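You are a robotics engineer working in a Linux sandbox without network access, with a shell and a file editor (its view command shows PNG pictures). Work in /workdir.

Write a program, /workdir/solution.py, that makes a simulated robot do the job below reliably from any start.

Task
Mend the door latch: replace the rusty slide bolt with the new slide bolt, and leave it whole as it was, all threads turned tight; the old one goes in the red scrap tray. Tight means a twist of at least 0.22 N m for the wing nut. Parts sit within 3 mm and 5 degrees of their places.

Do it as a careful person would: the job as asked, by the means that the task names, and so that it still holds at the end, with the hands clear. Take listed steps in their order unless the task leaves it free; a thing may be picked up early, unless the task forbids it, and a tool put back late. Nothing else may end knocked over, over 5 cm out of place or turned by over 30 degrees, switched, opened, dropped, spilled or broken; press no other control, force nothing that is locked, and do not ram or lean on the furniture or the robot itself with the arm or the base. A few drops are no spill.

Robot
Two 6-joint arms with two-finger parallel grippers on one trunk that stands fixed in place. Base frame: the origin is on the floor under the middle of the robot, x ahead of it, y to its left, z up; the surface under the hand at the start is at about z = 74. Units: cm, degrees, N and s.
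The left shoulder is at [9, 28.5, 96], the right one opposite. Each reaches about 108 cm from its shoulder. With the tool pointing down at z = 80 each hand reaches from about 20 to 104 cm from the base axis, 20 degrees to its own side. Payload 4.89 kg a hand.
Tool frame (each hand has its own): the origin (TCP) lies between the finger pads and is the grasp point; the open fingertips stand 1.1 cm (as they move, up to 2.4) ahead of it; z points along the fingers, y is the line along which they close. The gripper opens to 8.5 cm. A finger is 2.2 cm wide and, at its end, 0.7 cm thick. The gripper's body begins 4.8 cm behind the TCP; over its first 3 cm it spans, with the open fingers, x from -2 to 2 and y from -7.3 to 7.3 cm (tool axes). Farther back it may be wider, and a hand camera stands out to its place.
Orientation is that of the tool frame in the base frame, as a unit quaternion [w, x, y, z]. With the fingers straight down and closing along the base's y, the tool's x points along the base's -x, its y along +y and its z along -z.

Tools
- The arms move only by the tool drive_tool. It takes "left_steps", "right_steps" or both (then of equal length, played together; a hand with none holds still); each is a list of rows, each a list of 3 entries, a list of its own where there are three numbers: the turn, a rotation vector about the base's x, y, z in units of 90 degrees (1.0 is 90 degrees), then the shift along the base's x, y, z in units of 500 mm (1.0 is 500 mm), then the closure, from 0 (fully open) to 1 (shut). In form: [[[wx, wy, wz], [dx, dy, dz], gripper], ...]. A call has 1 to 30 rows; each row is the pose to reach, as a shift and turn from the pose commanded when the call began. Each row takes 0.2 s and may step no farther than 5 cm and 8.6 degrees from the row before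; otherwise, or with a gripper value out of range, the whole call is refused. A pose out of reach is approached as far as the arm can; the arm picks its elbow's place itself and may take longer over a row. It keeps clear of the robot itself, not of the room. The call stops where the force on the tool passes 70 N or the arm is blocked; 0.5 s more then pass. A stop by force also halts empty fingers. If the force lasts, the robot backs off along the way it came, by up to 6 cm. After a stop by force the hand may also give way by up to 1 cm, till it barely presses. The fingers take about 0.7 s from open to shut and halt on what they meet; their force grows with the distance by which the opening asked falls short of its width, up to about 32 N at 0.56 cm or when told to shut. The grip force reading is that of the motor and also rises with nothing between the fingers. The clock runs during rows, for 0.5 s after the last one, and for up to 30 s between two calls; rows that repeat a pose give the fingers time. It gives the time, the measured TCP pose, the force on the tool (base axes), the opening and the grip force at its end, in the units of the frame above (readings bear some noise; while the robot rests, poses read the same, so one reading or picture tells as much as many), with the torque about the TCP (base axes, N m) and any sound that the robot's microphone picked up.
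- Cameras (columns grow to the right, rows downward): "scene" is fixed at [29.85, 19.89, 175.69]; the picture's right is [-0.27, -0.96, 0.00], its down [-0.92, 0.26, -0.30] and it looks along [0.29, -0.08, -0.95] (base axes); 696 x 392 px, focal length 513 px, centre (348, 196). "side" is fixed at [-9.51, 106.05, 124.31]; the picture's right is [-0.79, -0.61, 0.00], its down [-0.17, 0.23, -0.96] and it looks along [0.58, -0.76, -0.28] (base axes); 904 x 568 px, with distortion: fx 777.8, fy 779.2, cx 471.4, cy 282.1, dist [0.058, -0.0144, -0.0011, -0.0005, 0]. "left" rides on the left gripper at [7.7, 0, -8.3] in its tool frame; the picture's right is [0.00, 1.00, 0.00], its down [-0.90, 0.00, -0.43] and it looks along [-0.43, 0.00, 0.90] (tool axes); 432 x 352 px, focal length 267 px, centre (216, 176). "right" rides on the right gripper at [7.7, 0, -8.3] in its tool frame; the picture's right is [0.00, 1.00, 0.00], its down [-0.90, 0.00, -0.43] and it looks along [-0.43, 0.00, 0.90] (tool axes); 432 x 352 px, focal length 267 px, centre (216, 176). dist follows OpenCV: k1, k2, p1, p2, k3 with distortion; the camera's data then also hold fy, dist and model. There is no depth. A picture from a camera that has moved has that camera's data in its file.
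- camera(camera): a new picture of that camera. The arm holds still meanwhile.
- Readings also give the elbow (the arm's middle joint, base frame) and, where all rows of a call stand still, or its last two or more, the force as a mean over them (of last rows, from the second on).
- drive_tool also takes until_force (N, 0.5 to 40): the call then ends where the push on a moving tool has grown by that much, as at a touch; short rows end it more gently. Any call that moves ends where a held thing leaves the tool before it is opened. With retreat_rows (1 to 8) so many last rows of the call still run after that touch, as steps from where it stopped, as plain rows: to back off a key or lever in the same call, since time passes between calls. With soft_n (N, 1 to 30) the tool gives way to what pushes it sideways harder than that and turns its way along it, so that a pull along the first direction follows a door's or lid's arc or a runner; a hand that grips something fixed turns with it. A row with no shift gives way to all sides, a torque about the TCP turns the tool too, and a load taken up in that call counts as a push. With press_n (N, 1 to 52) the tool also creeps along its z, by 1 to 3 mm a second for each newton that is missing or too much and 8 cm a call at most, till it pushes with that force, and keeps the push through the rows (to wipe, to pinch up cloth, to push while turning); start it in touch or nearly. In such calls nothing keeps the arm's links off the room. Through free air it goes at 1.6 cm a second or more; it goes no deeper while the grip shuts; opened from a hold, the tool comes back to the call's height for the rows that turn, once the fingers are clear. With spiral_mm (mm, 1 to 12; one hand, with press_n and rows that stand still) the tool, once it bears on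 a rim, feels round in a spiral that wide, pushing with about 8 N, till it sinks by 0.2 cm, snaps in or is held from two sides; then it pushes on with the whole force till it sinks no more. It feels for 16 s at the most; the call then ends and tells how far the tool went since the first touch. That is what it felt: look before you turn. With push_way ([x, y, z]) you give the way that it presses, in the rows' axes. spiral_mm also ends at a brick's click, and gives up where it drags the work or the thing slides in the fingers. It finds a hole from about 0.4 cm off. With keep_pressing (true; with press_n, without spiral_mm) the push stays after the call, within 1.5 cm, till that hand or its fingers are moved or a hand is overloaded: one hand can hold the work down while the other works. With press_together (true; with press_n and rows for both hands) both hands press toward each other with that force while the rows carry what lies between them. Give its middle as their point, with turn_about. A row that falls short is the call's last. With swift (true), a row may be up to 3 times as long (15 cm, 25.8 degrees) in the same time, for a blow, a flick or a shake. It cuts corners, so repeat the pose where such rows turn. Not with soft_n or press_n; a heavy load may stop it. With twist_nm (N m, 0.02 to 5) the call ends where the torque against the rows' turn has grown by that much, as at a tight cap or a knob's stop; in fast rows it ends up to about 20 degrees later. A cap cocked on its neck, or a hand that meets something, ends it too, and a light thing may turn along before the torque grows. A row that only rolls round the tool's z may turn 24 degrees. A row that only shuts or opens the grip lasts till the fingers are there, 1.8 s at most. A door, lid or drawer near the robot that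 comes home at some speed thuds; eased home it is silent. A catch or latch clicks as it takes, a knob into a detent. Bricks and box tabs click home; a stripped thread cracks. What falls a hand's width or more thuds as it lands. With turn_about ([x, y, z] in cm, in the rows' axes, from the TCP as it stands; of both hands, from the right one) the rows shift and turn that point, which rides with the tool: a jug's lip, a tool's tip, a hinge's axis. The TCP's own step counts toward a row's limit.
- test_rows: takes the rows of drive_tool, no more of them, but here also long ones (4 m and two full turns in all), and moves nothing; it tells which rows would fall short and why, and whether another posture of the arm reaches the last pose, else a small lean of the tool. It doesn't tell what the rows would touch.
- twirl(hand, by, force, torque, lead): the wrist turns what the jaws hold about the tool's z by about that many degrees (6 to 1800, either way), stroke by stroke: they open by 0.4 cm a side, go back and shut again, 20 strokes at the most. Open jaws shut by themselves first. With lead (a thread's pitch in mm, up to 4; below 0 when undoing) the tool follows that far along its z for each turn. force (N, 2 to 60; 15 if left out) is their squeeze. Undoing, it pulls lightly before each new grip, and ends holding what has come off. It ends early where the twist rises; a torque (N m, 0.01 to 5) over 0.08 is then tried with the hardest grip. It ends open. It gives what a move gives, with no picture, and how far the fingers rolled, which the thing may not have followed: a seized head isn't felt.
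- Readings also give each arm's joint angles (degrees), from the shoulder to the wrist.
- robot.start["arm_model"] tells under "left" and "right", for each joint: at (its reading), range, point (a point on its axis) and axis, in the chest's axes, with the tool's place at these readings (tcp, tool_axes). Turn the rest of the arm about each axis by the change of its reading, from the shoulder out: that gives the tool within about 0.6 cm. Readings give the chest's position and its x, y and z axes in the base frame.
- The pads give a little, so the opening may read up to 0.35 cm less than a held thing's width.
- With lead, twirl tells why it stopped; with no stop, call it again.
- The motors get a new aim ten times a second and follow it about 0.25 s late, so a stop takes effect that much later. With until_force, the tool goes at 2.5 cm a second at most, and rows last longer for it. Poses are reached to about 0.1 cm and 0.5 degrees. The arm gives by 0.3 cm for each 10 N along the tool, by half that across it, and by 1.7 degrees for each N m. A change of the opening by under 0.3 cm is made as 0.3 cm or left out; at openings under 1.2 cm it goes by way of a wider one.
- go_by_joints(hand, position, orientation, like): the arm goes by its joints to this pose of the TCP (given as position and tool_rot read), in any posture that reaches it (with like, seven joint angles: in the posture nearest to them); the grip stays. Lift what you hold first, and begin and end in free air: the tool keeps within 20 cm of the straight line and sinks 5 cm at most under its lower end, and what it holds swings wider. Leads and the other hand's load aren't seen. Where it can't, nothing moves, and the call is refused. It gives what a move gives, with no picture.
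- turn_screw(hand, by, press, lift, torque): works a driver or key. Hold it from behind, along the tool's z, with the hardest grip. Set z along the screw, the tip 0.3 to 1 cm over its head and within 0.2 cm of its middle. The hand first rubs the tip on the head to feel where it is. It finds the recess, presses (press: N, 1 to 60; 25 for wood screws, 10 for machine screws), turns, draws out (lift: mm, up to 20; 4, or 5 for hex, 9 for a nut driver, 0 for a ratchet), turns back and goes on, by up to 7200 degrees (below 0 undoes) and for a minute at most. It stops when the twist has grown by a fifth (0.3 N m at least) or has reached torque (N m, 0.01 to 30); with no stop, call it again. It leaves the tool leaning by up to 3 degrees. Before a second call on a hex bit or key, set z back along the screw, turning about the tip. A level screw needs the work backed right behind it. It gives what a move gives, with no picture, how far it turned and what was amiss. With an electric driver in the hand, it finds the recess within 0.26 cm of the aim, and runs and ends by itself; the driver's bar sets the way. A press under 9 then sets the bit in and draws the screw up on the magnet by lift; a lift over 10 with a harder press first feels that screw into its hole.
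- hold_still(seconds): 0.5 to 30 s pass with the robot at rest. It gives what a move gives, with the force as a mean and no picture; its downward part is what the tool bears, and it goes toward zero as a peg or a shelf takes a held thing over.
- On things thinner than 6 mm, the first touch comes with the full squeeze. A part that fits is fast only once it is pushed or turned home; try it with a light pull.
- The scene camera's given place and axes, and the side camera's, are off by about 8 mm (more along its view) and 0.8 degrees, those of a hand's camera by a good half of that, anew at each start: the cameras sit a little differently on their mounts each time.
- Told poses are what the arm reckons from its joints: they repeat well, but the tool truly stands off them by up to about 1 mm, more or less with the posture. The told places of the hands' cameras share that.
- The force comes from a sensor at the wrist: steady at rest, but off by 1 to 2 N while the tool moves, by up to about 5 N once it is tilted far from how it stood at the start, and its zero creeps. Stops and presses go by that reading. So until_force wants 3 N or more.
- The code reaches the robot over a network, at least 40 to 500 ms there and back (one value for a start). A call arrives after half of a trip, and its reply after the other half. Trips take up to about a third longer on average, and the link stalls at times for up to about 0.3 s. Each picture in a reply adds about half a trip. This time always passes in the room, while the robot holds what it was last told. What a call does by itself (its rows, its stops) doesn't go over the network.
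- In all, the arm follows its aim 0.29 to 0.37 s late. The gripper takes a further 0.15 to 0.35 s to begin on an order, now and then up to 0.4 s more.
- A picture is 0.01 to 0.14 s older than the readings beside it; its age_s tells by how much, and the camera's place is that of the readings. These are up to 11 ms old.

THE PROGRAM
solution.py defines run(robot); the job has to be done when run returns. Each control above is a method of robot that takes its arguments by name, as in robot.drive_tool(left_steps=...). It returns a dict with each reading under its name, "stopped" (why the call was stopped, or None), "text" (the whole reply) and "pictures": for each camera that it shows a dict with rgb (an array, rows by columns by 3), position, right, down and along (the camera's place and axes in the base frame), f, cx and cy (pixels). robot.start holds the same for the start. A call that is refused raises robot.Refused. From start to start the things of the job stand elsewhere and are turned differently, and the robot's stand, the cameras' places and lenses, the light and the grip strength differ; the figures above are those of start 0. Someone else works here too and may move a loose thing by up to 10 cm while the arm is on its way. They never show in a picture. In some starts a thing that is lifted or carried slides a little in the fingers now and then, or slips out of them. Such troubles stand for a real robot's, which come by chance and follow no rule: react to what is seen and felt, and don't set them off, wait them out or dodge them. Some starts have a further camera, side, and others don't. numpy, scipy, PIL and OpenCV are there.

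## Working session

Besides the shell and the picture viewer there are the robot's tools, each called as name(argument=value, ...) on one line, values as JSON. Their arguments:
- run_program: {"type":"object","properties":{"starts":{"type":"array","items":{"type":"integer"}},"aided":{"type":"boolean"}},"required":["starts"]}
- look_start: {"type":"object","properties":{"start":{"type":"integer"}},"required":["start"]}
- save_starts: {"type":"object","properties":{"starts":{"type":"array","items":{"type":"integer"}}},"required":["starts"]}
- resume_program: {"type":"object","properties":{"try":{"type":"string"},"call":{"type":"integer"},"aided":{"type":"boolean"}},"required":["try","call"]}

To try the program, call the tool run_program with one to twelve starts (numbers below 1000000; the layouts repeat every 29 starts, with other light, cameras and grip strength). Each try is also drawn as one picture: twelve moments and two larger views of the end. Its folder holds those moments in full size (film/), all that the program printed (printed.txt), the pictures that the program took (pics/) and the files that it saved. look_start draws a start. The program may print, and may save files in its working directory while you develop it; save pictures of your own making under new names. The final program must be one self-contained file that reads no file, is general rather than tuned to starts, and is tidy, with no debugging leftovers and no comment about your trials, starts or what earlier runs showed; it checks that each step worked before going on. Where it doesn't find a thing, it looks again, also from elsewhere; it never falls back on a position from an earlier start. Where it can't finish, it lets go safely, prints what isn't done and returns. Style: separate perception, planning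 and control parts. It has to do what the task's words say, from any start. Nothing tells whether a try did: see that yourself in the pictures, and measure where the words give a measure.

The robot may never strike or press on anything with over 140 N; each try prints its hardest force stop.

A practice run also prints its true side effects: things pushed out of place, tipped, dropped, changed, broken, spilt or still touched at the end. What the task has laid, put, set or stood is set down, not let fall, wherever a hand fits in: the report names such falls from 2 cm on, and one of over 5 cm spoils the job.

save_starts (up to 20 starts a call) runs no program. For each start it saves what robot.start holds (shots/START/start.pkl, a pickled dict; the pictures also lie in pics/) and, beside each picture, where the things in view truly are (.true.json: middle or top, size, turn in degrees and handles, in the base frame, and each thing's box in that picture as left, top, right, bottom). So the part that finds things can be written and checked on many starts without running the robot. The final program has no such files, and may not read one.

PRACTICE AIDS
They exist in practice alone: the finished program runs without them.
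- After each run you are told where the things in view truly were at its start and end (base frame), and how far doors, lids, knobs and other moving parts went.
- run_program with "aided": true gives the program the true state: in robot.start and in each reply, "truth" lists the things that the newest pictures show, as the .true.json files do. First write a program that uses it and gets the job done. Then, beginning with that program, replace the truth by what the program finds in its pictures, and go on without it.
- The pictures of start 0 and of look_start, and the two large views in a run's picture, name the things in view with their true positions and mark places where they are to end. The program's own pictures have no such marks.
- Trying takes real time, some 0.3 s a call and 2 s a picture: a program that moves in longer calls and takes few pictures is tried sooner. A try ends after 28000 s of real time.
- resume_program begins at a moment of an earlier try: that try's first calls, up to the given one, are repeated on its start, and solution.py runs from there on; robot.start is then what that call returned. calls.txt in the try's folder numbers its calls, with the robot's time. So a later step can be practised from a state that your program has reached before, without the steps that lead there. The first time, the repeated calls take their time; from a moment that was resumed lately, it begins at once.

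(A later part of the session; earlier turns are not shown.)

```bash
cd /workdir; cat src/40_planning*
```

```text
# ---------------------------------------------------------------------------
# Planning: places, grasps and paths
# ---------------------------------------------------------------------------

# A held thing can slide this far before it leaves the fingers; it is carried that much higher.
MOST_SLIDE = 2.4
MOST_YAW = 125.0
MOST_LEAN = 60.0
# Behind the latch stands the leaflet.  Things swing only up to this far behind its middle.
FRONT_OF_LEAFLET = 8.0


class Place:
    """Where a thing is to go, and how it is set down there.

    It may first touch up to `gap` above its place; each of the `shifts` is one try.
    A `rim` round the place stands that much higher.
    """

    gap = MOST_SLIDE - 0.2
    rim = 0.0
    shifts = [(0, 0, 0)] * 2
    exact = False

    def __init__(self, kit, thing):
        self.kit, self.thing = kit, thing
        self.anchor = kit.board

    def offsets(self, grasp):
        """The poses, relative to the anchor, in which the thing may be set down; best first."""
        raise NotImplementedError

    def holds(self):
        """Whether the thing is there."""
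        raise NotImplementedError


class Seat(Place):
    """A part's own place on the latch."""

    gap = 0.4
    shifts = [(0, 0, 0)] + [(x, y, 0) for x, y in [*circle(0, 0, 0.07, 4), *circle(0, 0, 0.14, 6)]]
    exact = True

    def __init__(self, kit, thing, offset):
        super().__init__(kit, thing)
        self.offset = offset

    @property
    def pose(self):
        return self.anchor.pose @ self.offset

    def offsets(self, grasp):
        return [self.offset]

    def holds(self, tolerance=0.17):
        return (distance(self.thing.pose, self.pose) < tolerance
                and angle_between(self.thing.pose, self.pose) < 2.5)


class Stud(Seat):
    """A wing nut's place.  The nut is set down on the start of the thread."""

    gap = 0.25

    def __init__(self, kit, nut, side):
        super().__init__(kit, nut, pose(side * STUD_OFFSET, 0, NUT_SEAT))
        self.tight = False

    def offsets(self, grasp):
        """The hand stands upright, with a clockwise half turn ahead of it."""
        offset = raised(self.offset, THREAD_START - NUT_SEAT) @ pose(yaw=90 - yaw_of(grasp.hand))
        return [offset] if tilt_of(grasp.hand) < 5 else []

    def carries(self):
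        """Whether the nut is on this stud at all."""
        local = inverse(self.pose) @ self.thing.pose
        return np.hypot(*local[:2, 3]) < 0.4 and abs(local[2, 3]) < 1.2 and tilt_of(local) < 15

    def holds(self, tolerance=0.2):
        return self.tight and distance(self.thing.pose, self.pose) < tolerance


class Scrap(Place):
    """The floor of the scrap tray."""

    rim = TRAY_RIM - TRAY_FLOOR

    def __init__(self, kit, thing):
        super().__init__(kit, thing)
        self.anchor = kit.tray

    def offsets(self, grasp):
        return [pose(z=TRAY_FLOOR, yaw=yaw) for yaw in (90, -90)]

    def holds(self):
        corners = transform(inverse(self.anchor.pose) @ self.thing.pose, self.thing.shape.corners)
        return np.all(np.abs(corners[:, :2]) < TRAY_HALF_SIZE) and corners[:, 2].min() < 1.0


class Spot(Place):
    """Free table in front of the latch, near a wished point and away from shunned ones."""

    def __init__(self, kit, thing, wish, shunned=()):
        super().__init__(kit, thing)
        self.wish, self.shunned = wish, shunned

    def point(self):
        room = max(np.hypot(*self.thing.shape.corners[:, :2].T).max() + 1.5,
                   9.0 if tilt_of(self.thing.pose) > 30 else 5.0)
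        taken = np.vstack([transform(inverse(self.anchor.pose) @ other.pose, other.shape.points)
                           for other in self.kit.besides(self.thing)] + list(self.shunned))
        points = patch(np.arange(-31, -12), np.arange(-26, 27), 0)
        gaps = np.array([np.hypot(*(taken - point)[:, :2].T).min() for point in points])
        costs = np.hypot(*(points[:, :2] - self.wish).T) + 100 * np.maximum(room - gaps, 0)
        return points[costs.argmin()]

    def offsets(self, grasp):
        """The thing is set down as upright as the hand can lean for."""
        axis, offsets = np.cross(grasp.hand[:3, 2], (0, 0, 1)) + 1e-9, []
        for excess in {max(tilt_of(grasp.hand) - lean, 0) for lean in (MOST_LEAN - 2, 48, 35)}:
            tipped = nudged(np.eye(4), turn=np.radians(excess) * axis / np.linalg.norm(axis))
            tipped = raised(tipped, -transform(tipped, self.thing.shape.corners)[:, 2].min())
            offsets += [pose(*self.point, yaw) @ tipped for yaw in both_ways(45, 90, 135) + [180]]
        return sorted(offsets, key=lambda offset: round(tilt_of(offset)))

    def holds(self):
        corners = transform(inverse(self.anchor.pose) @ self.thing.pose, self.thing.shape.corners)
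        return (tilt_of(self.thing.pose) < 4 and abs(self.thing.pose[2, 3] - TABLE) < 0.2
                and corners[:, 0].max() < -10.0)


def headroom_of(grasp, hand, terrain):
    """How far the gripper stays above the terrain: on its way in, and once it has shut."""
    wide, shut = (gripper_shape(opening, True) for opening in (grasp.opening, grasp.width))
    return min(terrain.headroom(wide, hand @ pose(z=1.5)), terrain.headroom(wide, hand),
               terrain.headroom(shut, hand))


def improvised_grasps(thing, terrain):
    """Grasps for a thing that lies tipped over or hemmed in, as deep as the terrain allows."""
    for pinch, way in itertools.product(thing.pinches, (1, -1)):
        contacts = transform(thing.pose, pinch)
        x, y, z = way * (contacts[1] - contacts[0])
        yaw, slope = np.degrees([np.arctan2(-x, y), np.arctan2(z, np.hypot(x, y))])
        rolls = {roll for roll in (0, round(slope / 2), round(slope)) if abs(slope - roll) < 25}
        for roll, lean, aside, play in itertools.product(
                rolls, both_ways(15, 33, 46), both_ways(0.4, 0.8), (1.5, 0.7)):
            hand = pose(*contacts.mean(0), yaw, 0, roll) @ pose(pitch=lean) @ pose(aside, 0, 1.4)
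            if tilt_of(hand) > MOST_LEAN or abs(yaw_of(hand)) > MOST_YAW:
                continue
            width = round(abs(hand[:3, 1] @ (x, y, z)), 1)
            grasp = Grasp(hand, pinch.mean(0), width, play=play)
            hand = raised(hand, max(-headroom_of(grasp, hand, terrain), 0))
            bite = bite_of(thing, inverse(thing.pose) @ hand, pinch, width)
            if bite > 0.006 * abs(lean):
                drawback = 25 + 0.3 * abs(slope - roll) + 100 * max(0.5 - bite, 0) - 8 * play
                yield Grasp(inverse(thing.pose) @ hand, grasp.pinch, width, drawback, play)


def bite_of(thing, hand, pinch, width):
    """How far within the pads a pinch lies; 0 if they would shut on something else first."""
    x, y, z = transform(inverse(hand), thing.shape.surface).T
    tip = fingertip_level(width)
    if np.any((np.abs(x) < PAD_HALF + 0.1) & (z > tip - 0.1) & (np.abs(y) > width / 2 + 0.3)):
        return 0.0
    x, _, z = transform(inverse(hand), pinch).T
    return min(z.min() - tip, PAD_HALF - np.abs(x).max())


def transfers(place, grasp_in_use=None):
    """The ways to bring a thing to a place, as (grasp, offset, hand poses); best first."""
    thing, ways = place.thing, []
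    terrain = Terrain(place.kit.besides(thing), 0.2)
    grasps = [grasp_in_use] if grasp_in_use else list(thing.grasps)
    if not (grasp_in_use or place.exact):
        grasps += improvised_grasps(thing, terrain)
    for grasp in grasps:
        start = thing.pose @ grasp.hand
        misses = sum(distance(start, miss) < 0.6 and angle_between(start, miss) < 12
                     for miss in thing.misses)
        for rank, offset in enumerate(place.offsets(grasp)):
            hands = [place.anchor.pose @ offset @ grasp.hand] + ([] if grasp_in_use else [start])
            if all(abs(yaw_of(hand)) <= MOST_YAW and tilt_of(hand) <= MOST_LEAN for hand in hands):
                topples = np.interp(tilt_of(offset), (0, 30, 45, 180), (0, 30, 110, 160))
                cost = grasp.drawback + 30 * misses + rank + topples + sum(
                    0.5 * tilt_of(hand) + 0.1 * max(abs(yaw_of(hand)) - 80, 0) for hand in hands)
                ways.append((cost, grasp, offset, hands))
    for _, grasp, offset, hands in sorted(ways, key=lambda way: way[0]):
        if all(headroom_of(grasp, hand, terrain) > -0.02 for hand in hands):
            yield grasp, offset, hands


def dragging_hands(kit, thing):
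    """From and to where the shut fingertips can draw a hemmed-in thing into the open."""
    others, points = kit.besides(thing), transform(thing.pose, thing.shape.points)
    taken = np.vstack([transform(other.pose, other.shape.surface) for other in others])
    walls = KDTree(taken[taken[:, 2] > points[:, 2].min() + 0.6, :2])
    shifts = sorted(circle(0, 0, 3, 16), key=lambda shift: -sum(
        walls.query(points[:, :2] + share * shift)[0].min() for share in (0.2, 0.4, 0.7, 1)))

    terrain, top, fingers = Terrain(others, 0.2), Terrain([thing], 0), gripper_shape(0, True)
    spots = sorted(patch(np.arange(-2, 2.1, 0.5), np.arange(-2, 2.1, 0.5), 0), key=np.linalg.norm)
    for shift, spot, yaw in itertools.product(shifts[:6], spots, both_ways(30, 60, 90)):
        hand = pose(*(thing.middle + spot), yaw)
        hand = raised(hand, -top.headroom(fingers, hand))
        if all(terrain.headroom(fingers, nudged(hand, (*(share * shift), 0))) > 0.1
               for share in (0, 0.5, 1)):
            return hand, nudged(hand, (*shift, 0))
    return None


def route(start, goal, front):
    """The corners of a way that turns and goes sideways only at x up to `front`."""
    return [start, *(nudged(end, (min(front - end[0, 3], 0), 0, 0)) for end in (start, goal)), goal]


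def carrying_path(place, held, width, start, goal):
    """Hand poses from above start to above goal that keep the held thing low, but clear."""
    kit, thing = place.kit, place.thing
    terrain = Terrain(kit.besides(thing), 1.5)
    gripper = gripper_shape(width, True)
    middle = pose(*transform(held, thing.shape.middle))
    front = kit.board.pose[0, 3] + FRONT_OF_LEAFLET - thing.shape.radius
    corners = route(start @ middle, goal @ middle, front)
    hands = [start] + [frame @ inverse(middle) for frame in spread(corners, 1.5, 6)]
    heights = np.array([hand[2, 3] + max(MOST_SLIDE - terrain.headroom(thing.shape, hand @ held),
                                         1.0 - terrain.headroom(gripper, hand)) for hand in hands])
    heights[-1] = max(heights[-1], goal[2, 3] + place.rim + MOST_SLIDE)
    heights = np.minimum(np.maximum.accumulate(heights), np.maximum.accumulate(heights[::-1])[::-1])
    index = np.arange(len(hands))
    return [raised(hand, (heights - 1.5 * np.abs(index - k)).max() - hand[2, 3])
            for k, hand in enumerate(hands)]
```

```bash
cd /workdir; cat src/50_control*
```

```text
# ---------------------------------------------------------------------------
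# Control: one arm
#
# The hand's frame is the tool's, turned over: its z points up along the
# fingers, and at yaw 0 its camera is on the robot's side.
# ---------------------------------------------------------------------------

WIDE = 8.52
SHUT = 0.0
MOST_ROWS = 30


class Setback(Exception):
    """A step went wrong, and may be tried again."""


class Arm:
    """Drives one arm, and keeps track of the pose and opening that it was last told."""

    def __init__(self, robot, side):
        self.robot, self.side = robot, side
        self.readings = robot.start
        self.mount = Mount(inverse(self.hand) @ camera_pose(robot.start["pictures"][side]))
        self.aim, self.opening = self.hand, WIDE

    @property
    def hand(self):
        w, x, y, z = self.readings[f"{self.side}_tool_rot"]
        hand = pose(*self.readings[f"{self.side}_position"])
        hand[:3, :3] = Rotation.from_quat([x, y, z, w]).as_matrix() @ np.diag([-1, 1, -1])
        return hand

    @property
    def width(self):
        return self.readings[f"{self.side}_width"]

    @property
    def force(self):
        return np.array(self.readings[f"{self.side}_ft_force"])

    @property
    def twist(self):
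        return self.readings[f"{self.side}_moment"][2]

    def look(self):
        picture = self.robot.camera(camera=self.side)["pictures"][self.side]
        return View(picture, self.mount, self.hand, self.width)

    def rows(self, steps):
        """The robot's rows for steps of (pose, opening), as arguments of a call."""
        rows, before = [], np.zeros(3)
        for goal, opening in steps:
            turn = Rotation.from_matrix(goal[:3, :3] @ self.aim[:3, :3].T).as_rotvec(degrees=True)
            if np.linalg.norm(turn - before) > 270:
                turn *= 1 - 360 / np.linalg.norm(turn)
            before = turn
            shift = goal[:3, 3] - self.aim[:3, 3]
            rows.append([(turn / 90).tolist(), (shift / 50).tolist(), 1 - opening / WIDE])
        return {f"{self.side}_steps": rows}

    def reaches(self, goal):
        steps = [(between(self.aim, goal, share), self.opening) for share in (0.5, 1)]
        return "fall short" not in self.robot.test_rows(**self.rows(steps))["text"]

    def drive(self, *legs, **limits):
        """Play legs of (poses, opening).  Returns why the robot stopped on the way, or None."""
        steps = [(goal, opening) for poses, opening in legs for goal in poses]
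        for first in range(0, len(steps), MOST_ROWS):
            batch = steps[first:first + MOST_ROWS]
            self.readings = self.robot.drive_tool(**self.rows(batch), **limits)
            self.opening = batch[-1][1]
            if self.readings["stopped"]:
                hand, line = self.hand, spread([self.aim, *(goal for goal, _ in batch)], 0.03, 0.4)
                self.aim = min([self.aim, *line],
                               key=lambda p: distance(p, hand) + 0.05 * angle_between(p, hand))
                return self.readings["stopped"]
            self.aim = batch[-1][0]
        return None

    def move(self, *corners, stride=4.0, opening=None):
        """Go through free air by these corners, and make up for what the arm ends off."""
        opening = self.opening if opening is None else opening
        for _ in range(3):
            poses = spread([self.aim, *corners], stride)
            stopped = self.drive((poses + poses[-1:], opening))
            if stopped or np.linalg.norm(self.force) > 15:
                raise Setback(stopped or "the hand met something on its way")
            off = self.hand[:3, 3] - self.aim[:3, 3]
            if np.linalg.norm(off) < 0.17 and angle_between(self.hand, self.aim) < 1.0:
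                self.aim = nudged(self.aim, 0.3 * off,
                                  (0, 0, 0.3 * np.radians(yaw_of(self.hand) - yaw_of(self.aim))))
                return
            self.aim, corners = self.hand, corners[-1:]

    def feel(self, goal, force, stride):
        """Go straight to a pose, but stop at that much force.  Tells whether it stopped."""
        poses = spread([self.aim, goal], stride)
        return self.drive((poses, self.opening), until_force=force) is not None

    def set_opening(self, opening):
        self.drive(([self.aim] * 3, opening))

    def grips(self, least, most):
        """Whether the fingers are shut on something of that width."""
        return self.opening == SHUT and max(least, 0.2) < self.width < most
```

```bash
cd /workdir; cat src/60_job*
```

```text
# ---------------------------------------------------------------------------
# The job
# ---------------------------------------------------------------------------

TRAVEL_HEIGHT = TABLE + 14.0
HIGH = TABLE + 31.0
NEAR_EDGE = 28.0
HOVER = 4.0
NUT_GRIP = 2.72
CLEAR_OF_WINGS = 4.8
TIGHT = 0.45
ATTEMPTS = 12


class Failure(Exception):
    """The job can't go on."""


class Hands:
    """The two arms, of which one works while the other waits at the side."""

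    def __init__(self, robot, kit):
        self.robot, self.kit = robot, kit
        self.arms = {side: Arm(robot, side) for side in ("left", "right")}
        self.latch_for = {}
        self.arm = None

    def use(self, side):
        """Each arm has its own idea of the latch's place, since each reckons a little off."""
        if self.arm is not self.arms[side]:
            self.park()
            self.arm = self.arms[side]
            self.kit.board.pose = self.latch_for.get(side, self.kit.board.pose)
        return self.arm

    def use_for(self, y):
        return self.use("left" if y > -1.0 else "right")

    def park(self):
        if self.arm is not None:
            self.travel(pose(42, 50 if self.arm.side == "left" else -50, HIGH), WIDE)
            self.arm = None

    @property
    def front(self):
        board = self.kit.board.pose
        return np.inf if board is None else board[0, 3] + FRONT_OF_LEAFLET - 2

    def travel(self, goal, opening):
        """Bring the empty hand up, over and down to a pose."""
        arm = self.arm
        if arm.aim[2, 3] < TRAVEL_HEIGHT - 0.5:
            arm.move(raised(arm.aim, TRAVEL_HEIGHT - arm.aim[2, 3]))
        above = raised(goal, max(TRAVEL_HEIGHT - goal[2, 3], 0))
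        arm.move(*route(arm.aim, above, self.front), goal, opening=opening)

    def look_from(self, x, y, z, yaw):
        """A view from there, or from as near as the arm gets while clear of the leaflet."""
        shoulder = np.array([0.0, 40.0 if self.arm.side == "left" else -40.0])
        back = shoulder - (x, y)
        for step in range(0, 30, 2):
            spot = (x, y) + step * back / np.linalg.norm(back)
            goal = pose(*spot, np.clip(TRAVEL_HEIGHT + 2 * (spot[0] - self.front), z, HIGH), yaw)
            if self.arm.reaches(goal):
                break
        self.travel(goal, WIDE)
        return self.arm.look().blank_out(self.kit.leaflet)


class Finder:
    """Moves the cameras about to find the things."""

    def __init__(self, hands):
        self.hands, self.kit = hands, hands.kit

    def hints(self, thing, centre, radius):
        """Where the scene camera suggests that a thing lies, likeliest first."""
        self.hands.park()
        picture = self.hands.robot.camera(camera="scene")["pictures"]["scene"]
        views = [View(picture).blank_out(self.kit.leaflet).blank_out(self.kit.tray)]
        others = self.kit.besides(thing)
        starts = search(views, thing, others, centre, radius, 0.6, keep=20)
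        places = [fit(views, thing, start, others, FLAT, (4, 3, 2)) for start in starts
                  if NEAR_EDGE < start[0, 3] < self.hands.front + 18]
        return sorted(places, key=lambda place: -support(views, thing, place, others)
                      - 0.3 * colour_share(views, thing, place))[:3]

    def survey(self):
        """Find the latch, the tray and the new bolt, and learn how the hands' cameras sit."""
        hands, kit = self.hands, self.kit
        for side in hands.arms:
            hands.use(side)
        hints = self.hints(kit.shut_latch, (65, 0), 35)
        grid = [pose(x, y) for x in (70, 50) for y in (0, 20, -20)]
        if not any(self.measure_latch(guess) for guess in hints + grid):
            raise Failure("the latch was not found")
        for thing in (kit.tray, kit.new_bolt):
            self.locate(thing, self.hints(thing, kit.board.pose[:2, 3] - (5, 0), 50))

    def measure_latch(self, guess):
        """Fit the latch's place and each hand camera's mount to views from several sides."""
        hands, kit, latch = self.hands, self.kit, self.kit.shut_latch
        x, y = guess[:2, 3]
        hands.use_for(y)
        overviews = [hands.look_from(x - 4, y, HIGH, 0)]
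        starts = search(overviews, latch, (), (x, y), 14, 0.3, keep=4)
        _, place = best_fit(overviews, latch, starts, (), FLAT)
        if place is None or colour_share(overviews, latch, place) < 0.5:
            return False
        kit.board.pose = place
        for side in sorted(hands.arms, key=lambda side: side != hands.arm.side):
            mount, views = hands.use(side).mount, []
            mount.error = np.eye(4)
            x, y = place[:2, 3]
            for dx, dy, dz, yaw in ((0, 0, 8, 0), (-2, -6, 0, 0), (-2, 6, 0, 0), (0, 0, 0, 90),
                                    (0, 0, 0, -90)):
                views.append(hands.look_from(x + dx, y + dy, TRAVEL_HEIGHT + dz, yaw))
                place = fit(views, latch, place, (), FLAT, (14, 10, 7, 5, 3, 2), mount=mount)
            if support(views, latch, place) < 0.55:
                kit.board.pose, hands.latch_for = None, {}
                return False
            kit.board.pose = hands.latch_for[side] = place
            overviews.append(views[0])
        kit.cover.pose = place @ pose(z=COVER_SEAT)
        kit.old_bolt.pose = place @ pose(0, BOLT_Y, BOLT_SEAT)
        for nut, side in zip(kit.nuts, (-1, 1)):
            nut.pose = place @ pose(side * STUD_OFFSET, 0, NUT_SEAT)
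        kit.leaflet.pose = leaflet_pose(overviews, kit)
        return True

    def locate(self, thing, hints=None):
        """Measure a thing's pose: where it should be, and failing that all over the table."""
        for guess in [thing.pose] if hints is None else hints:
            if self.confirm(thing, guess):
                return
        last = (self.kit.board.pose if thing.pose is None else thing.pose)[:2, 3]
        grid = patch((-26, -12, 2), range(-42, 43, 14), 0)[:, :2] + self.kit.board.pose[:2, 3]
        for centre in sorted([last, *grid], key=lambda point: np.linalg.norm(point - last)):
            self.hands.use_for(centre[1])
            views = [self.hands.look_from(*centre, TABLE + 24, yaw) for yaw in (-45, 45)]
            found = recognise(views, thing, self.kit, centre)
            if found is not None and self.confirm(thing, found):
                return
        raise Failure(f"the {thing.name} was not found")

    def confirm(self, thing, guess):
        """Look at a guessed pose from two sides; follow the thing if it lies farther off."""
        hands, kit = self.hands, self.kit
        for _ in range(3):
            x, y, _ = transform(guess, thing.shape.middle)
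            if hands.arm is None or not hands.arm.reaches(pose(x - 6, y, TRAVEL_HEIGHT)):
                hands.use_for(y)
            height = max(TRAVEL_HEIGHT, TABLE + 1.4 * thing.shape.radius)
            across = wrapped(yaw_of(guess), 180)
            views = [hands.look_from(x, y, height, yaw)
                     for yaw in (across - np.copysign(75, across), across)]
            found = recognise(views, thing, kit, (x, y), guess)
            if found is None:
                return False
            thing.pose = found
            if distance(found, guess) < 3 and abs(wrapped(yaw_of(found) - across, 180)) < 25:
                self.check_latch(views)
                return True
            guess = found
        return True

    def check_latch(self, views):
        """Correct the latch's place for the arm's present posture, if the views show it well."""
        board = self.kit.board
        if np.hypot(*(self.hands.arm.hand - board.pose)[:2, 3]) < 8:
            others = self.kit.besides(board)
            score, place = best_fit(views, board, [self.hands.latch_for[self.hands.arm.side]],
                                    others, SLIGHT, (4, 3, 2))
            if score > LIKELY:
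                board.pose = place


class Wrench:
    """Turns a wing nut on its stud by half turns, with the fingers on its hub."""

    def __init__(self, arm, stud, height):
        self.arm, self.stud, self.height = arm, stud, height

    def hand_at(self, yaw):
        return pose(*self.stud.pose[:2, 3], TABLE + self.height + NUT_GRIP, yaw)

    def grip_again(self, yaw):
        """Let go, roll to that yaw and grip the hub."""
        arm = self.arm
        level = self.hand_at(yaw_of(arm.aim))
        rolls = spread([level, self.hand_at(yaw)], 1, 23)
        stopped = arm.drive(([arm.aim, level], CLEAR_OF_WINGS), (rolls, CLEAR_OF_WINGS),
                            (rolls[-1:] * 2, SHUT))
        if stopped or not 1.3 < arm.width < 2.3:
            raise Setback(stopped or "the wing nut is not between the fingers")

    def turn(self, yaw, step=23, **limits):
        """Turn the gripped nut to that yaw.  Tells whether the turn was stopped."""
        arm = self.arm
        start = yaw_of(arm.aim)
        rolls = spread([arm.aim, arm.aim @ pose(yaw=yaw - start)], 1, step)
        stopped = arm.drive((rolls, SHUT), **limits)
        risen = (yaw_of(arm.aim) - start) / 360 * THREAD_PITCH
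        self.height = np.clip(self.height + risen, NUT_SEAT, THREAD_START + 0.1)
        return stopped is not None

    def wind_back(self):
        """Grip the nut again, with as long a clockwise turn ahead as the wrist allows."""
        yaw = yaw_of(self.arm.aim)
        self.grip_again(yaw + 180 if yaw + 180 < MOST_YAW else yaw)

    def turn_in(self, angle):
        if yaw_of(self.arm.aim) - angle < -98:
            self.wind_back()
        self.turn(yaw_of(self.arm.aim) - angle)

    def on_thread(self):
        """Whether the gripped nut stays on under a light pull; if not, it is lifted off."""
        before = self.arm.aim
        stays = self.arm.feel(raised(before, 0.7), 4, 0.1)
        if stays:
            self.arm.drive(([before], SHUT))
        return stays

    def undo(self):
        """Unscrew the gripped nut; it ends in the fingers, off its thread."""
        if self.height > THREAD_START - 0.15:
            self.turn_in(40)  # A nut that has barely caught the thread jams when turned back.
        for _ in range(24):
            self.turn(90)
            if self.height > THREAD_START - 0.01 and not self.on_thread():
                return
            self.grip_again(-90)
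        raise Setback("the wing nut does not come off")

    def start(self, held):
        """Catch the thread with the held nut, which rests on it.  Tells whether it caught."""
        arm = self.arm
        axis = pose(*(arm.aim @ held)[:3, 3], yaw_of(arm.aim))
        pressed = raised(axis, -0.12)
        frames = spread([axis, pressed, pose(*pressed[:3, 3], -90)], 1)
        arm.drive(([frame @ inverse(axis) @ arm.aim for frame in frames], SHUT), twist_nm=0.3)
        return self.on_thread()

    def do_up(self):
        """Screw the started nut down and tighten it.  Tells whether it got tight."""
        for _ in range(20):
            self.wind_back()
            near_seat = self.height < NUT_SEAT + 0.2
            if self.turn(-90, 8 if near_seat else 23, twist_nm=0.2) and self.tighten():
                return True
        return False

    def tighten(self):
        """Turn on in small steps till the twist stays high enough, or turns out to be low."""
        arm = self.arm
        for _ in range(80):
            self.turn_in(3)
            twists = [arm.twist]
            while len(twists) < 3 and np.mean(twists) > TIGHT:
                arm.set_opening(SHUT)
                twists.append(arm.twist)
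            if np.mean(twists) > TIGHT:
                return True
            if yaw_of(arm.aim) < -90 and abs(arm.twist) < 0.1:
                return False
        return False


class Job:
    """Takes the latch apart and puts it together again, checking each step."""

    def __init__(self, robot):
        self.kit = kit = Kit()
        self.hands = Hands(robot, kit)
        self.finder = Finder(self.hands)
        self.studs = [Stud(kit, nut, side) for nut, side in zip(kit.nuts, (-1, 1))]
        self.channel = Seat(kit, kit.new_bolt, pose(0, BOLT_Y, BOLT_SEAT))
        self.cover_seat = Seat(kit, kit.cover, pose(z=COVER_SEAT))
        self.wishes = {kit.nuts[0]: (-22, -14), kit.nuts[1]: (-15, -14), kit.cover: (-19, 0),
                       kit.old_bolt: (-20, -20), kit.new_bolt: (-20, 20)}
        self.held, self.held_width = None, 0.0

    def steps(self):
        return [("finding the things", self.finder.survey),
                ("taking off the wing nuts", self.take_off_nuts),
                ("taking off the cover", self.take_off_cover),
                ("putting the rusty bolt in the tray", self.scrap_old_bolt),
                ("fitting the new bolt and the cover", self.fit_bolt_and_cover),
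                ("tightening the wing nuts", self.put_on_nuts),
                ("checking the latch", self.check)]

    def take_off_nuts(self):
        for nut in self.kit.nuts:
            self.bring(self.spot(nut))

    def take_off_cover(self):
        self.bring(self.spot(self.kit.cover))

    def scrap_old_bolt(self):
        self.finder.locate(self.kit.old_bolt)
        self.bring(Scrap(self.kit, self.kit.old_bolt))

    def fit_bolt_and_cover(self):
        for _ in range(3):
            self.bring(self.channel)
            self.bring(self.cover_seat)
            self.finder.locate(self.kit.new_bolt)
            if self.channel.holds(0.25):
                return
            self.take_off_cover()
        raise Failure("the new bolt does not stay in its place")

    def put_on_nuts(self):
        for stud in reversed(self.studs):
            self.bring(stud)

    def check(self):
        for seat in (self.cover_seat, self.channel):
            self.finder.locate(seat.thing)
            if not seat.holds(0.3):
                raise Failure(f"the {seat.thing.name} has shifted")

    def spot(self, thing, shunned=()):
        return Spot(self.kit, thing, self.wishes[thing], shunned)

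    def bring(self, place):
        """Bring a thing to a place, from wherever it is or falls, till it is seen there."""
        thing = place.thing
        for attempt in range(ATTEMPTS + 1):
            try:
                self.use_arm_for(place)
                if place.anchor is self.kit.tray:
                    self.finder.locate(place.anchor)
                self.finder.locate(thing)
                if place.holds():
                    return
                if attempt < ATTEMPTS:
                    self.use_arm_for(place)
                    self.transfer(place)
            except Setback as setback:
                print(f"{thing.name}: {setback}")
            self.let_go()
        raise Failure(f"the {thing.name} did not get to its place")

    def use_arm_for(self, place):
        y = place.anchor.pose[1, 3]
        if place.thing is self.kit.new_bolt or place.thing is self.kit.old_bolt:
            y = (y + place.thing.middle[1]) / 2
        self.hands.use_for(y)

    def plan(self, place, arms, grasp_in_use=None):
        """The first of the arms that reaches far enough, with its grasp and offset; or None."""
        ways = list(itertools.islice(transfers(place, grasp_in_use), 20))
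        for arm, (grasp, offset, hands) in itertools.product(arms, ways):
            if all(arm.reaches(raised(hand, HOVER)) for hand in hands):
                return arm, grasp, offset
        return None

    def transfer(self, place):
        """One go at it.  A thing that can't go straight there is first laid on the table."""
        thing, hands = place.thing, self.hands
        arms = sorted(hands.arms.values(), key=lambda arm: arm is not hands.arm)
        way = None if place.exact and tilt_of(thing.pose) > 5 else self.plan(place, arms)
        if way is None:
            place = self.spot(thing)
            way = self.plan(place, arms)
        if way is None:
            self.drag_clear(thing)
            return
        arm, grasp, offset = way
        hands.use(arm.side)
        self.pick(thing, grasp)
        shunned = []
        while not self.put(place, grasp, offset):
            if isinstance(place, Spot):
                shunned.append(offset[:3, 3])
            place = self.spot(thing, shunned)
            way = self.plan(place, [arm], grasp)
            if way is None or len(shunned) > 2:
                raise Setback("there is no room to set it down")
            offset = way[2]

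    def drag_clear(self, thing):
        """Draw a thing that can't be gripped where it lies a little way into the open."""
        arm, hands = self.hands.arm, dragging_hands(self.kit, thing)
        if hands is None:
            raise Setback("there is no way to grip it")
        start, goal = hands
        self.hands.travel(raised(start, HOVER), SHUT)
        if arm.feel(raised(start, -0.5), 3, 0.2):
            goal[2, 3] = arm.aim[2, 3]
            arm.drive(([arm.aim] * 8 + spread([arm.aim, goal], 0.2), SHUT), press_n=6)
        arm.move(raised(arm.hand, HOVER))

    def pick(self, thing, grasp):
        """Grip a thing, and unscrew it if it is a nut on a stud."""
        arm, others = self.hands.arm, self.kit.besides(thing)
        self.hands.travel(thing.pose @ grasp.hand @ pose(z=HOVER), grasp.opening)
        play = (0.3, 0.3, 1e-4, 1e-4, 1e-4, 3)
        score, seen = best_fit([arm.look()], thing, [thing.pose], others, play, (5, 3, 2))
        if score < LIKELY - 0.1 or distance(seen, thing.pose) > 0.5:
            raise Setback("it is no longer where it was")
        thing.pose = seen

        stud = next((stud for stud in self.studs if stud.thing is thing and stud.carries()), None)
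        hand = thing.pose @ grasp.hand
        if stud:
            stud.tight, wrench = False, Wrench(arm, stud, thing.pose[2, 3] - TABLE)
            hand = wrench.hand_at(yaw_of(hand))
        arm.move(hand @ pose(z=HOVER - 1))
        if arm.feel(hand, 5, 0.4) and distance(arm.aim, hand) > 0.3:
            thing.misses.append(hand)
            raise Setback("the fingers met something on their way down")
        arm.set_opening(SHUT)
        if not arm.grips(0, grasp.width + 0.5):
            thing.misses.append(hand)
            raise Setback("the fingers missed it")

        if stud:
            wrench.undo()
            self.held = inverse(grasp.hand)
        else:
            aside = transform(inverse(arm.hand) @ thing.pose, grasp.pinch)[1]
            centred = nudged(thing.pose, -aside * arm.hand[:3, 1])
            score, seen = best_fit([arm.look()], thing, [centred], others, play, (5, 3, 2))
            self.held = inverse(arm.hand) @ (seen if score > LIKELY else centred)
        thing.pose, self.held_width = arm.hand @ self.held, arm.width

    def expect_in_hand(self, thing):
        thing.pose = self.hands.arm.hand @ self.held
        if not self.hands.arm.grips(self.held_width - 0.35, self.held_width + 0.35):
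            raise Setback("it slipped in the fingers")

    def carry(self, place, grasp, offset):
        """Lift the held thing and take it to just above its place."""
        arm, thing = self.hands.arm, place.thing
        goal = place.anchor.pose @ offset @ inverse(self.held)
        path = carrying_path(place, self.held, grasp.width, arm.aim, goal)
        try:
            if arm.feel(path[0], 14, 0.5):
                raise Setback("it is stuck")
            arm.move(*path)
        finally:
            self.expect_in_hand(thing)

    def put(self, place, grasp, offset):
        """Carry the held thing to a place and lower it in.  Tells whether it got there."""
        arm, thing, tray = self.hands.arm, place.thing, self.kit.tray
        self.carry(place, grasp, offset)
        for shift in place.shifts:
            view = arm.look()
            if place.exact:
                score, seen = pose_in_hand(view, thing, thing.pose)
                if score < LIKELY:
                    return False
                thing.pose, self.held = seen, inverse(arm.hand) @ seen
                self.finder.check_latch([view])
            elif place.anchor is tray and colour_share([view], tray, tray.pose) < 0.5:
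                return False

            goal = nudged(place.anchor.pose @ offset, shift)
            hand = goal @ inverse(self.held)
            try:
                arm.move(raised(hand, arm.aim[2, 3] - hand[2, 3]))
                touched = arm.feel(raised(hand, -0.8), 3, 0.2)
            finally:
                self.expect_in_hand(thing)
            if touched and thing.pose[2, 3] < goal[2, 3] + place.gap and self.fasten(place):
                self.held = None
                return True
            arm.move(raised(arm.aim, 0.9))
            self.expect_in_hand(thing)
        return False

    def fasten(self, place):
        """Screw a nut on and tighten it; other things need nothing.  Tells whether it stays."""
        if isinstance(place, Stud):
            wrench = Wrench(self.hands.arm, place, THREAD_START - THREAD_PITCH / 2)
            if not wrench.start(self.held):
                return False
            self.held, place.thing.pose = None, place.pose
            place.tight = wrench.do_up()
            place.thing.pose = wrench.hand_at(yaw_of(self.hands.arm.aim) - 90) @ pose(z=-NUT_GRIP)
        return True

    def let_go(self):
        """Set down whatever is held, open the fingers and draw them back."""
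        arm = self.hands.arm
        if arm is None or arm.opening == WIDE:
            return
        if self.held is not None and arm.width > 0.2:
            arm.feel(raised(arm.aim, -10), 3, 0.3)
        self.held = None
        if arm.opening == SHUT:
            arm.set_opening(max(arm.width + 1.5, 2.5))
        arm.drive((spread([arm.aim, arm.aim @ pose(z=HOVER)], 1.5), arm.opening))


def run(robot):
    job = Job(robot)
    steps = job.steps()
    try:
        while steps:
            steps[0][1]()
            steps.pop(0)
        print("The latch is mended.")
    except (Failure, Setback, robot.Refused) as trouble:
        print(f"Stopped: {trouble}.  Not done: {'; '.join(name for name, _ in steps)}.")
    try:
        job.let_go()
        job.hands.park()
    except (Setback, robot.Refused) as trouble:
        print(f"The hand could not be parked: {trouble}.")
```

```bash
cd /workdir; cat dev/wrap.py dev/inject.py dev/sm.py dev/mk.sh dev/ed.py dev/o2.py dev/cov.py; cat /tmp/t10.py; cat /tmp/t11.py
```

```text
# ======================= practice wrapper (not part of the final program) ===================
import pickle as _pk, time as _tm, traceback as _tb
np.set_printoptions(precision=2, suppress=True, linewidth=200)
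_LOG = open("log.txt", "w")
_S = dict(n=0, calls=0, truth={}, job=None, clock=0.0, drops=0)
def _log(*a):
    print("[%d %.0f]" % (_S["calls"], _S["clock"]), *a, file=_LOG, flush=True)
def _sh(P):
    return "None" if P is None else "(%.2f %.2f %.2f y%.1f t%.1f)" % (*P[:3, 3], yaw_of(P), tilt_of(P))
_NAMES = {"wing nut": "wing nut", "cover": "latch cover", "rusty bolt": "rusty slide bolt", "new bolt": "new slide bolt", "scrap tray": "red scrap tray"}
def _vs(thing):
    out = ""
    best = None
    for t in _S["truth"].get(_NAMES.get(thing.name), []):
        if thing.pose is None: break
        d = thing.middle - t["centre"]
        if best is None or np.linalg.norm(d) < np.linalg.norm(best[0]): best = d, t
    if best: out = " err %s yaw %.1f truetilt %.1f" % (best[0], wrapped(yaw_of(thing.pose) - best[1]["yaw"] - 90, 180), best[1]["tilt"])
    return out
class _Proxy:
    def __init__(self, robot):
        self._r = robot; self.Refused = robot.Refused; self.start = robot.start; self._last = robot.start
    def _note(self, r):
        _S["calls"] += 1
        if "clock" in r: _S["clock"] = r["clock"]
        if r.get("truth"):
            new = {}
            for t in r["truth"]:
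                if "centre" in t: new.setdefault(t["name"], []).append(t)
            _S["truth"] = new
    def camera(self, camera):
        r = self._r.camera(camera=camera); self._note(r); _S["n"] += 1
        job = _S["job"]; kit = job.kit
        st = {k: v for k, v in self._last.items() if k not in ("pictures", "truth", "arm_model")}
        d = dict(pictures=r["pictures"], truth=r.get("truth"), state=st,
                 kit={k: getattr(kit, k).pose for k in ("board", "cover", "old_bolt", "new_bolt", "tray", "leaflet")}, nuts=[n.pose for n in kit.nuts],
                 mount=job.hands.arms[camera].mount.error.copy() if camera != "scene" else None, told=job.hands.arms[camera].mount.told if camera != "scene" else None, reply={k: v for k, v in r.items() if k not in ("pictures", "truth")}, held=getattr(job, "held", None))
        who = [f.name for f in _tb.extract_stack()[-6:-1] if f.name not in ("look", "look_from", "<listcomp>", "wrapper")][-1]
        name = "%03d_%s_%s.pkl" % (_S["n"], who, camera[0])
        _pk.dump(d, open(name, "wb")); _log("   pic", name)
        return r
    def test_rows(self, **kw):
        r = self._r.test_rows(**kw); _S["calls"] += 1
        if "every row is in reach" not in r["text"]: _log("   test:", r["text"][:200].replace("\n", " "))
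        return r
    def __getattr__(self, name):
        def call(**kw):
            try: r = getattr(self._r, name)(**kw)
            except self.Refused as e:
                _log("REFUSED", name, e, kw); raise
            self._note(r); self._last = r
            side = "left" if "left_steps" in kw or kw.get("hand") == "left" else "right"
            rows = kw.get(side + "_steps", [])
            w, x, y, z = r[side + "_tool_rot"]; H = pose(*r[side + "_position"]); H[:3, :3] = Rotation.from_quat([x, y, z, w]).as_matrix() @ np.diag([-1, 1, -1])
            extra = " | ".join(l for l in r["text"].split("\n") if not l.startswith(("left_", "right_", "chest", "clock", "left joints", "right joints", "stopped in", "truth")))
            who = [f.name for f in _tb.extract_stack()[-5:-1] if f.name not in ("drive", "wrapper")]
            _log("    ", side[0], "<".join(who[::-1][:2]), len(rows), {k: v for k, v in kw.items() if not k.endswith("steps")} or "", _sh(H), "w%.2f" % r[side + "_width"],
                 "F", np.array(r[side + "_ft_force"]), "M", np.array(r[side + "_moment"]), (r["stopped"] or "")[:60], extra[:200])
            return r
        return call
def _trace(owner, name, after=None, before=None):
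    f = owner[name] if isinstance(owner, dict) else getattr(owner, name)
    def wrapper(*a, **k):
        if before: before(*a, **k)
        t = _tm.process_time()
        try: r = f(*a, **k)
        except Exception as e:
            _log(name, "raised", repr(e)); raise
        if after: _log(name, after(r, *a, **k), "cpu %.1f" % (_tm.process_time() - t))
        return r
    if isinstance(owner, dict): owner[name] = wrapper
    else: setattr(owner, name, wrapper)
_G = globals()
def _top(r): return max(r, key=lambda e: e[0], default=(0, None))
_trace(_G, "fits", lambda r, v, th, st, *a, **k: "  %s n%d %.2f %s" % (th.name, len(st), _top(r)[0], _sh(_top(r)[1])))
_trace(_G, "recognise", lambda r, v, th, *a, **k: "%s %s" % (th.name, _sh(r)))
_trace(_G, "pose_in_hand", lambda r, v, th, ex: "%s %.2f %s expected %s%s" % (th.name, r[0], _sh(r[1]), _sh(ex), _vs(type("T", (), dict(name=th.name, pose=r[1], middle=transform(r[1], th.shape.middle)))) if r[1] is not None else ""))
_trace(_G, "leaflet_pose", lambda r, *a: _sh(r))
_trace(Finder, "hints", lambda r, s, th, *a: "%s %s" % (th.name, [_sh(p) for p in r]))
_trace(Finder, "measure_latch", lambda r, s, g: "%s %s" % (r, {k: _sh(v) for k, v in s.hands.latch_for.items()}))
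_trace(Finder, "locate", lambda r, s, th, *a: "%s %s%s" % (th.name, _sh(th.pose), _vs(th)))
_trace(Job, "plan", lambda r, s, place, *a, **k: "%s %s -> %s" % (type(place).__name__, place.thing.name, r and (r[0].side, _sh(r[1].hand), r[1].width, _sh(r[2]))))
_trace(Job, "pick", lambda r, s, th, g: "%s held %s%s" % (th.name, _sh(s.held), _vs(th)))
_trace(Job, "put", lambda r, s, place, *a: "%s %s %s" % (place.thing.name, r, _sh(place.thing.pose)))
_trace(Job, "bring", lambda r, s, place: "=== %s %s done" % (place.thing.name, type(place).__name__))
for _n in ("undo", "start", "do_up", "tighten", "on_thread"):
    if hasattr(Wrench, _n): _trace(Wrench, _n, lambda r, s, *a: "%s h%.2f" % (r, s.height))
_init = Job.__init__
def _job_init(self, robot):
    _S["job"] = self; _init(self, robot)
Job.__init__ = _job_init
_run = run
def run(robot):
    try: _run(_Proxy(robot))
    except Exception:
        _log(_tb.format_exc()); print(_tb.format_exc()[-900:])
    print("calls", _S["calls"], "clock", _S["clock"], "pics", _S["n"])


# ---- practice only: let the held thing go once in each transfer, to exercise the recovery ----
_INJ = dict(rng=None, done=set(), names=globals().get("_ONLY"))
_carry = Job.carry
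def _dropping_carry(self, place, grasp, offset):
    arm, thing = self.hands.arm, place.thing
    if _INJ["rng"] is None: _INJ["rng"] = np.random.default_rng(int(abs(self.hands.robot.start["left_position"][0]) * 1000))
    rng, key = _INJ["rng"], (id(thing), _INJ["goal"])
    if key in _INJ["done"] or (_INJ["names"] and thing.name not in _INJ["names"]): return _carry(self, place, grasp, offset)
    _INJ["done"].add(key)
    goal = place.anchor.pose @ offset @ inverse(self.held)
    path = carrying_path(place, self.held, grasp.width, arm.aim, goal)
    k = int(rng.integers(1, len(path) + 1))
    arm.feel(path[0], 14, 0.5); arm.move(*path[:k])
    arm.feel(raised(arm.aim, -(0.7 if thing.name == "wing nut" else 1.8)), 3, 0.4)
    _log("INJECT", thing.name, k, len(path), _sh(arm.hand @ self.held))
    arm.set_opening(min(grasp.width + 3, 8)); arm.move(raised(arm.aim, 3)); arm.set_opening(SHUT)
    self.expect_in_hand(thing)
Job.carry = _dropping_carry
_bring = Job.bring
def _noting_bring(self, place):
    _INJ["goal"] = type(place).__name__
    return _bring(self, place)
Job.bring = _noting_bring
import sys,glob,re
# compact summary of the logs of one run
for d in sorted(glob.glob(f'runs/{sys.argv[1]}_start*'),key=lambda d:int(d.split('start')[1])):
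    print('==',d)
    for l in open(d+'/log.txt'):
        l=l.strip(); show=False
        if ' raised ' in l and not re.search(r'\] (bring|locate) raised',l): show=True
        if 'INJECT' in l or 'REFUSED' in l or 'Traceback' in l or 'left the tool' in l: show=True
        if re.search(r'\] (put .* False|start False|do_up False|tighten False|measure_latch False|recognise .* None|plan .* None)',l): show=True
        m=re.search(r'pose_in_hand (.*?) (\d\.\d\d) \((.*?)\) expected \((.*?)\)(?: err \[(.*?)\] yaw (\S+))?',l)
        if m:
            a,b=[[float(x.strip('yt')) for x in m[k].split()] for k in (3,4)]
            e=[float(x) for x in m[5].split()] if m[5] else [0,0,0]
            if float(m[2])<.45 or b[2]-a[2]>.3 or max(map(abs,e))>.3 or a[4]>2:
                print('   ',l[:l.index(']')+1],'inhand',m[1],m[2],'slid %.2f dxy %.2f %.2f tilt %.1f'%(b[2]-a[2],a[0]-b[0],a[1]-b[1],a[4]),'err',e,m[6])
        m=re.search(r'\] locate (.*?) \(.* t(\S+)\) err \[(.*?)\] yaw (\S+) truetilt (\S+)',l)
        if m:
            e=[float(x) for x in m[3].split()]
            if 'tray' in m[1]: e=e[:2]
            if max(map(abs,e))>.3 or abs(float(m[4]))>3 or float(m[5])>2 or float(m[2])>2: show=True
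        if show: print('   ',re.sub(r' cpu.*','',l)[:170])
#!/bin/bash
cd /workdir
cat src/*.py > solution.py
if [ "$1" != final ]; then cat dev/wrap.py "$@" >> solution.py; fi
python3 -m py_compile solution.py && wc -l solution.py; rm -rf __pycache__
awk 'length>100{print FILENAME": "FNR}' src/*.py
def sub(p,a,b):
    s=open(p).read(); assert s.count(a)==1,(p,a,s.count(a)); open(p,'w').write(s.replace(a,b))
def span(p,a,z,b):
    s=open(p).read(); assert s.count(a)==1,(p,a,s.count(a)); i=s.index(a); j=s.index(z,i) if z else len(s); open(p,'w').write(s[:i]+b+s[j:])
G,M,R,P,C,J=['src/'+f for f in '10_geometry.py 20_models.py 30_perception.py 40_planning.py 50_control.py 60_job.py'.split()]
# offline helpers for runs made with dev/wrap.py
exec(open('dev/off.py').read())
exec(open('src/40_planning.py').read())
NAMES = {"wing nut": "wing nut", "cover": "latch cover", "rusty bolt": "rusty slide bolt", "new bolt": "new slide bolt", "scrap tray": "red scrap tray"}
def L(run,n):
    f=glob.glob(f'runs/{run}/{n:03d}_*.pkl')[0]; d=pickle.load(open(f,'rb'))
    v=load(f); v.d=d; kit=Kit()
    for k,p in d['kit'].items(): getattr(kit,k).pose=p
    for nut,p in zip(kit.nuts,d['nuts']): nut.pose=p
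    v.kit=kit; return v
def vs(v,thing,P):
    ts=[t for t in v.truth if t['name']==NAMES[thing.name] and 'centre' in t]
    if P is None or not ts: return 'none'
    mid=transform(P,thing.shape.middle); t=min(ts,key=lambda t:np.linalg.norm(mid-t['centre']))
    return 'err %s yaw %.1f tilt %.1f/%.1f'%(mid-t['centre'],wrapped(yaw_of(P)-t['yaw']-90,thing.period),tilt_of(P),t['tilt'])
# offline: share of random resting poses of a nut that have a grasp
exec(open('dev/o2.py').read())
from multiprocessing import Pool
def rest(th,lean): return raised(lean,-transform(lean,th.shape.corners)[:,2].min())
def scene():
    k=Kit(); B=pose(70,0,TABLE); k.board.pose=B; k.cover.pose=B@pose(z=COVER_SEAT); k.old_bolt.pose=B@pose(0,BOLT_Y,BOLT_SEAT); k.tray.pose=B@pose(1,-27.5)
    return k,B
def one(seed):
    rng=np.random.default_rng(seed); k,B=scene(); th=k.nuts[0]
    k.nuts[1].pose=B@(pose(4.4,0,NUT_SEAT) if rng.random()<.3 else pose(-22,-14,0))
    T=Terrain(k.besides(th),0.0); T.heights=cv2.morphologyEx(T.heights,cv2.MORPH_CLOSE,np.ones((3,3),np.uint8))
    kind=rng.choice(['up','side','down'],p=[.4,.4,.2])
    lean={'up':np.eye(4),'side':pose(pitch=90)@pose(yaw=rng.choice([-1,1])*19),'down':pose(pitch=122)}[kind]
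    while True:
        s=rng.random(); a=np.array([rng.choice([-4.4,4.4]),0]); p=a+(np.array([-14,-14])-a)*s+rng.normal(0,1.8,2)
        P=B@pose(*p,10,rng.uniform(0,360) if kind!='up' or rng.random()<.4 else rng.normal(0,12))@rest(th,lean)
        P=raised(P,-T.headroom(th.shape,P)); pts=transform(P,th.shape.surface); low=pts[pts[:,2]<pts[:,2].min()+.15]
        if np.all(low[:,2]-T.heights[T.cells(low)]<.25): break
    th.pose=P; w=next(transfers(Spot(k,th,(-14,-14))),None)
    return kind,p,P[2,3],w and (w[0].width,w[0].drawback,tilt_of(w[1])),P
if __name__=='__main__':
    R=Pool(2).map(one,range(int(sys.argv[1])))
    pickle.dump(R,open('/tmp/cov.pkl','wb'))
    from collections import Counter
    for kind in ('up','side','down'):
        r=[x for x in R if x[0]==kind]
        print(kind,len(r),'none',sum(x[3] is None for x in r),Counter(x[3] and (float(x[3][0]),int(x[3][1]>45),int(x[3][2]//20*20)) for x in r).most_common(14))
        print('   ',[(tuple(np.round(x[1],1).tolist()),round(yaw_of(x[4]))) for x in r if x[3] is None][:16])
exec(open('dev/o2.py').read())
def redo(run,verbose=True):
    k=Kit(); latch=k.shut_latch
    ov=L(run,2); ov.mount.error=np.eye(4); x,y=ov.hand[:2,3]
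    _,place=best_fit([ov],latch,search([ov],latch,(),(x+4,y),14,0.3,keep=4),(),FLAT)
    out=[]
    for first in (3,8):
        views=[]; mount=None
        for n in range(first,first+5):
            v=L(run,n); mount=mount or Mount(v.mount.told); v.mount=mount; views.append(v)
            place=fit(views,latch,place,(),FLAT,(14,10,7,5,3,2),mount=mount)
            R=place[:3,:3]
            if verbose: print(n,show(place),'%.1e'%np.abs(R@R.T-np.eye(3)).max(),'%.2f'%support(views,latch,place),mount.error[:3,3])
        out.append((show(place),'%.2f'%support(views,latch,place)))
    return out
if __name__=='__main__':
    for r in sys.argv[1:]: print(redo(r))
exec(open('dev/o2.py').read())
import os
for d in sorted(glob.glob('runs/01[5-8]_start*')):
    run=os.path.basename(d)
    if 'told' not in L(run,3).d: continue
    k=Kit(); latch=k.shut_latch
    ov=L(run,2); ov.mount.error=np.eye(4); x,y=ov.hand[:2,3]
    _,place=best_fit([ov],latch,search([ov],latch,(),(x+4,y),14,0.3,keep=4),(),FLAT)
    out=run
    for first in (3,8):
        views=[]; mount=None
        for n in range(first,first+5):
            v=L(run,n); mount=mount or Mount(v.mount.told); v.mount=mount; views.append(v)
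            place=fit(views,latch,place,(),FLAT,(14,10,7,5,3,2),mount=mount)
            if n==first+2: p0=place
        out+=' | %s jump %.2f %s'%(np.array([support([v],latch,place) for v in views]),distance(p0,place),mount.error[:3,3])
    print(out)
```

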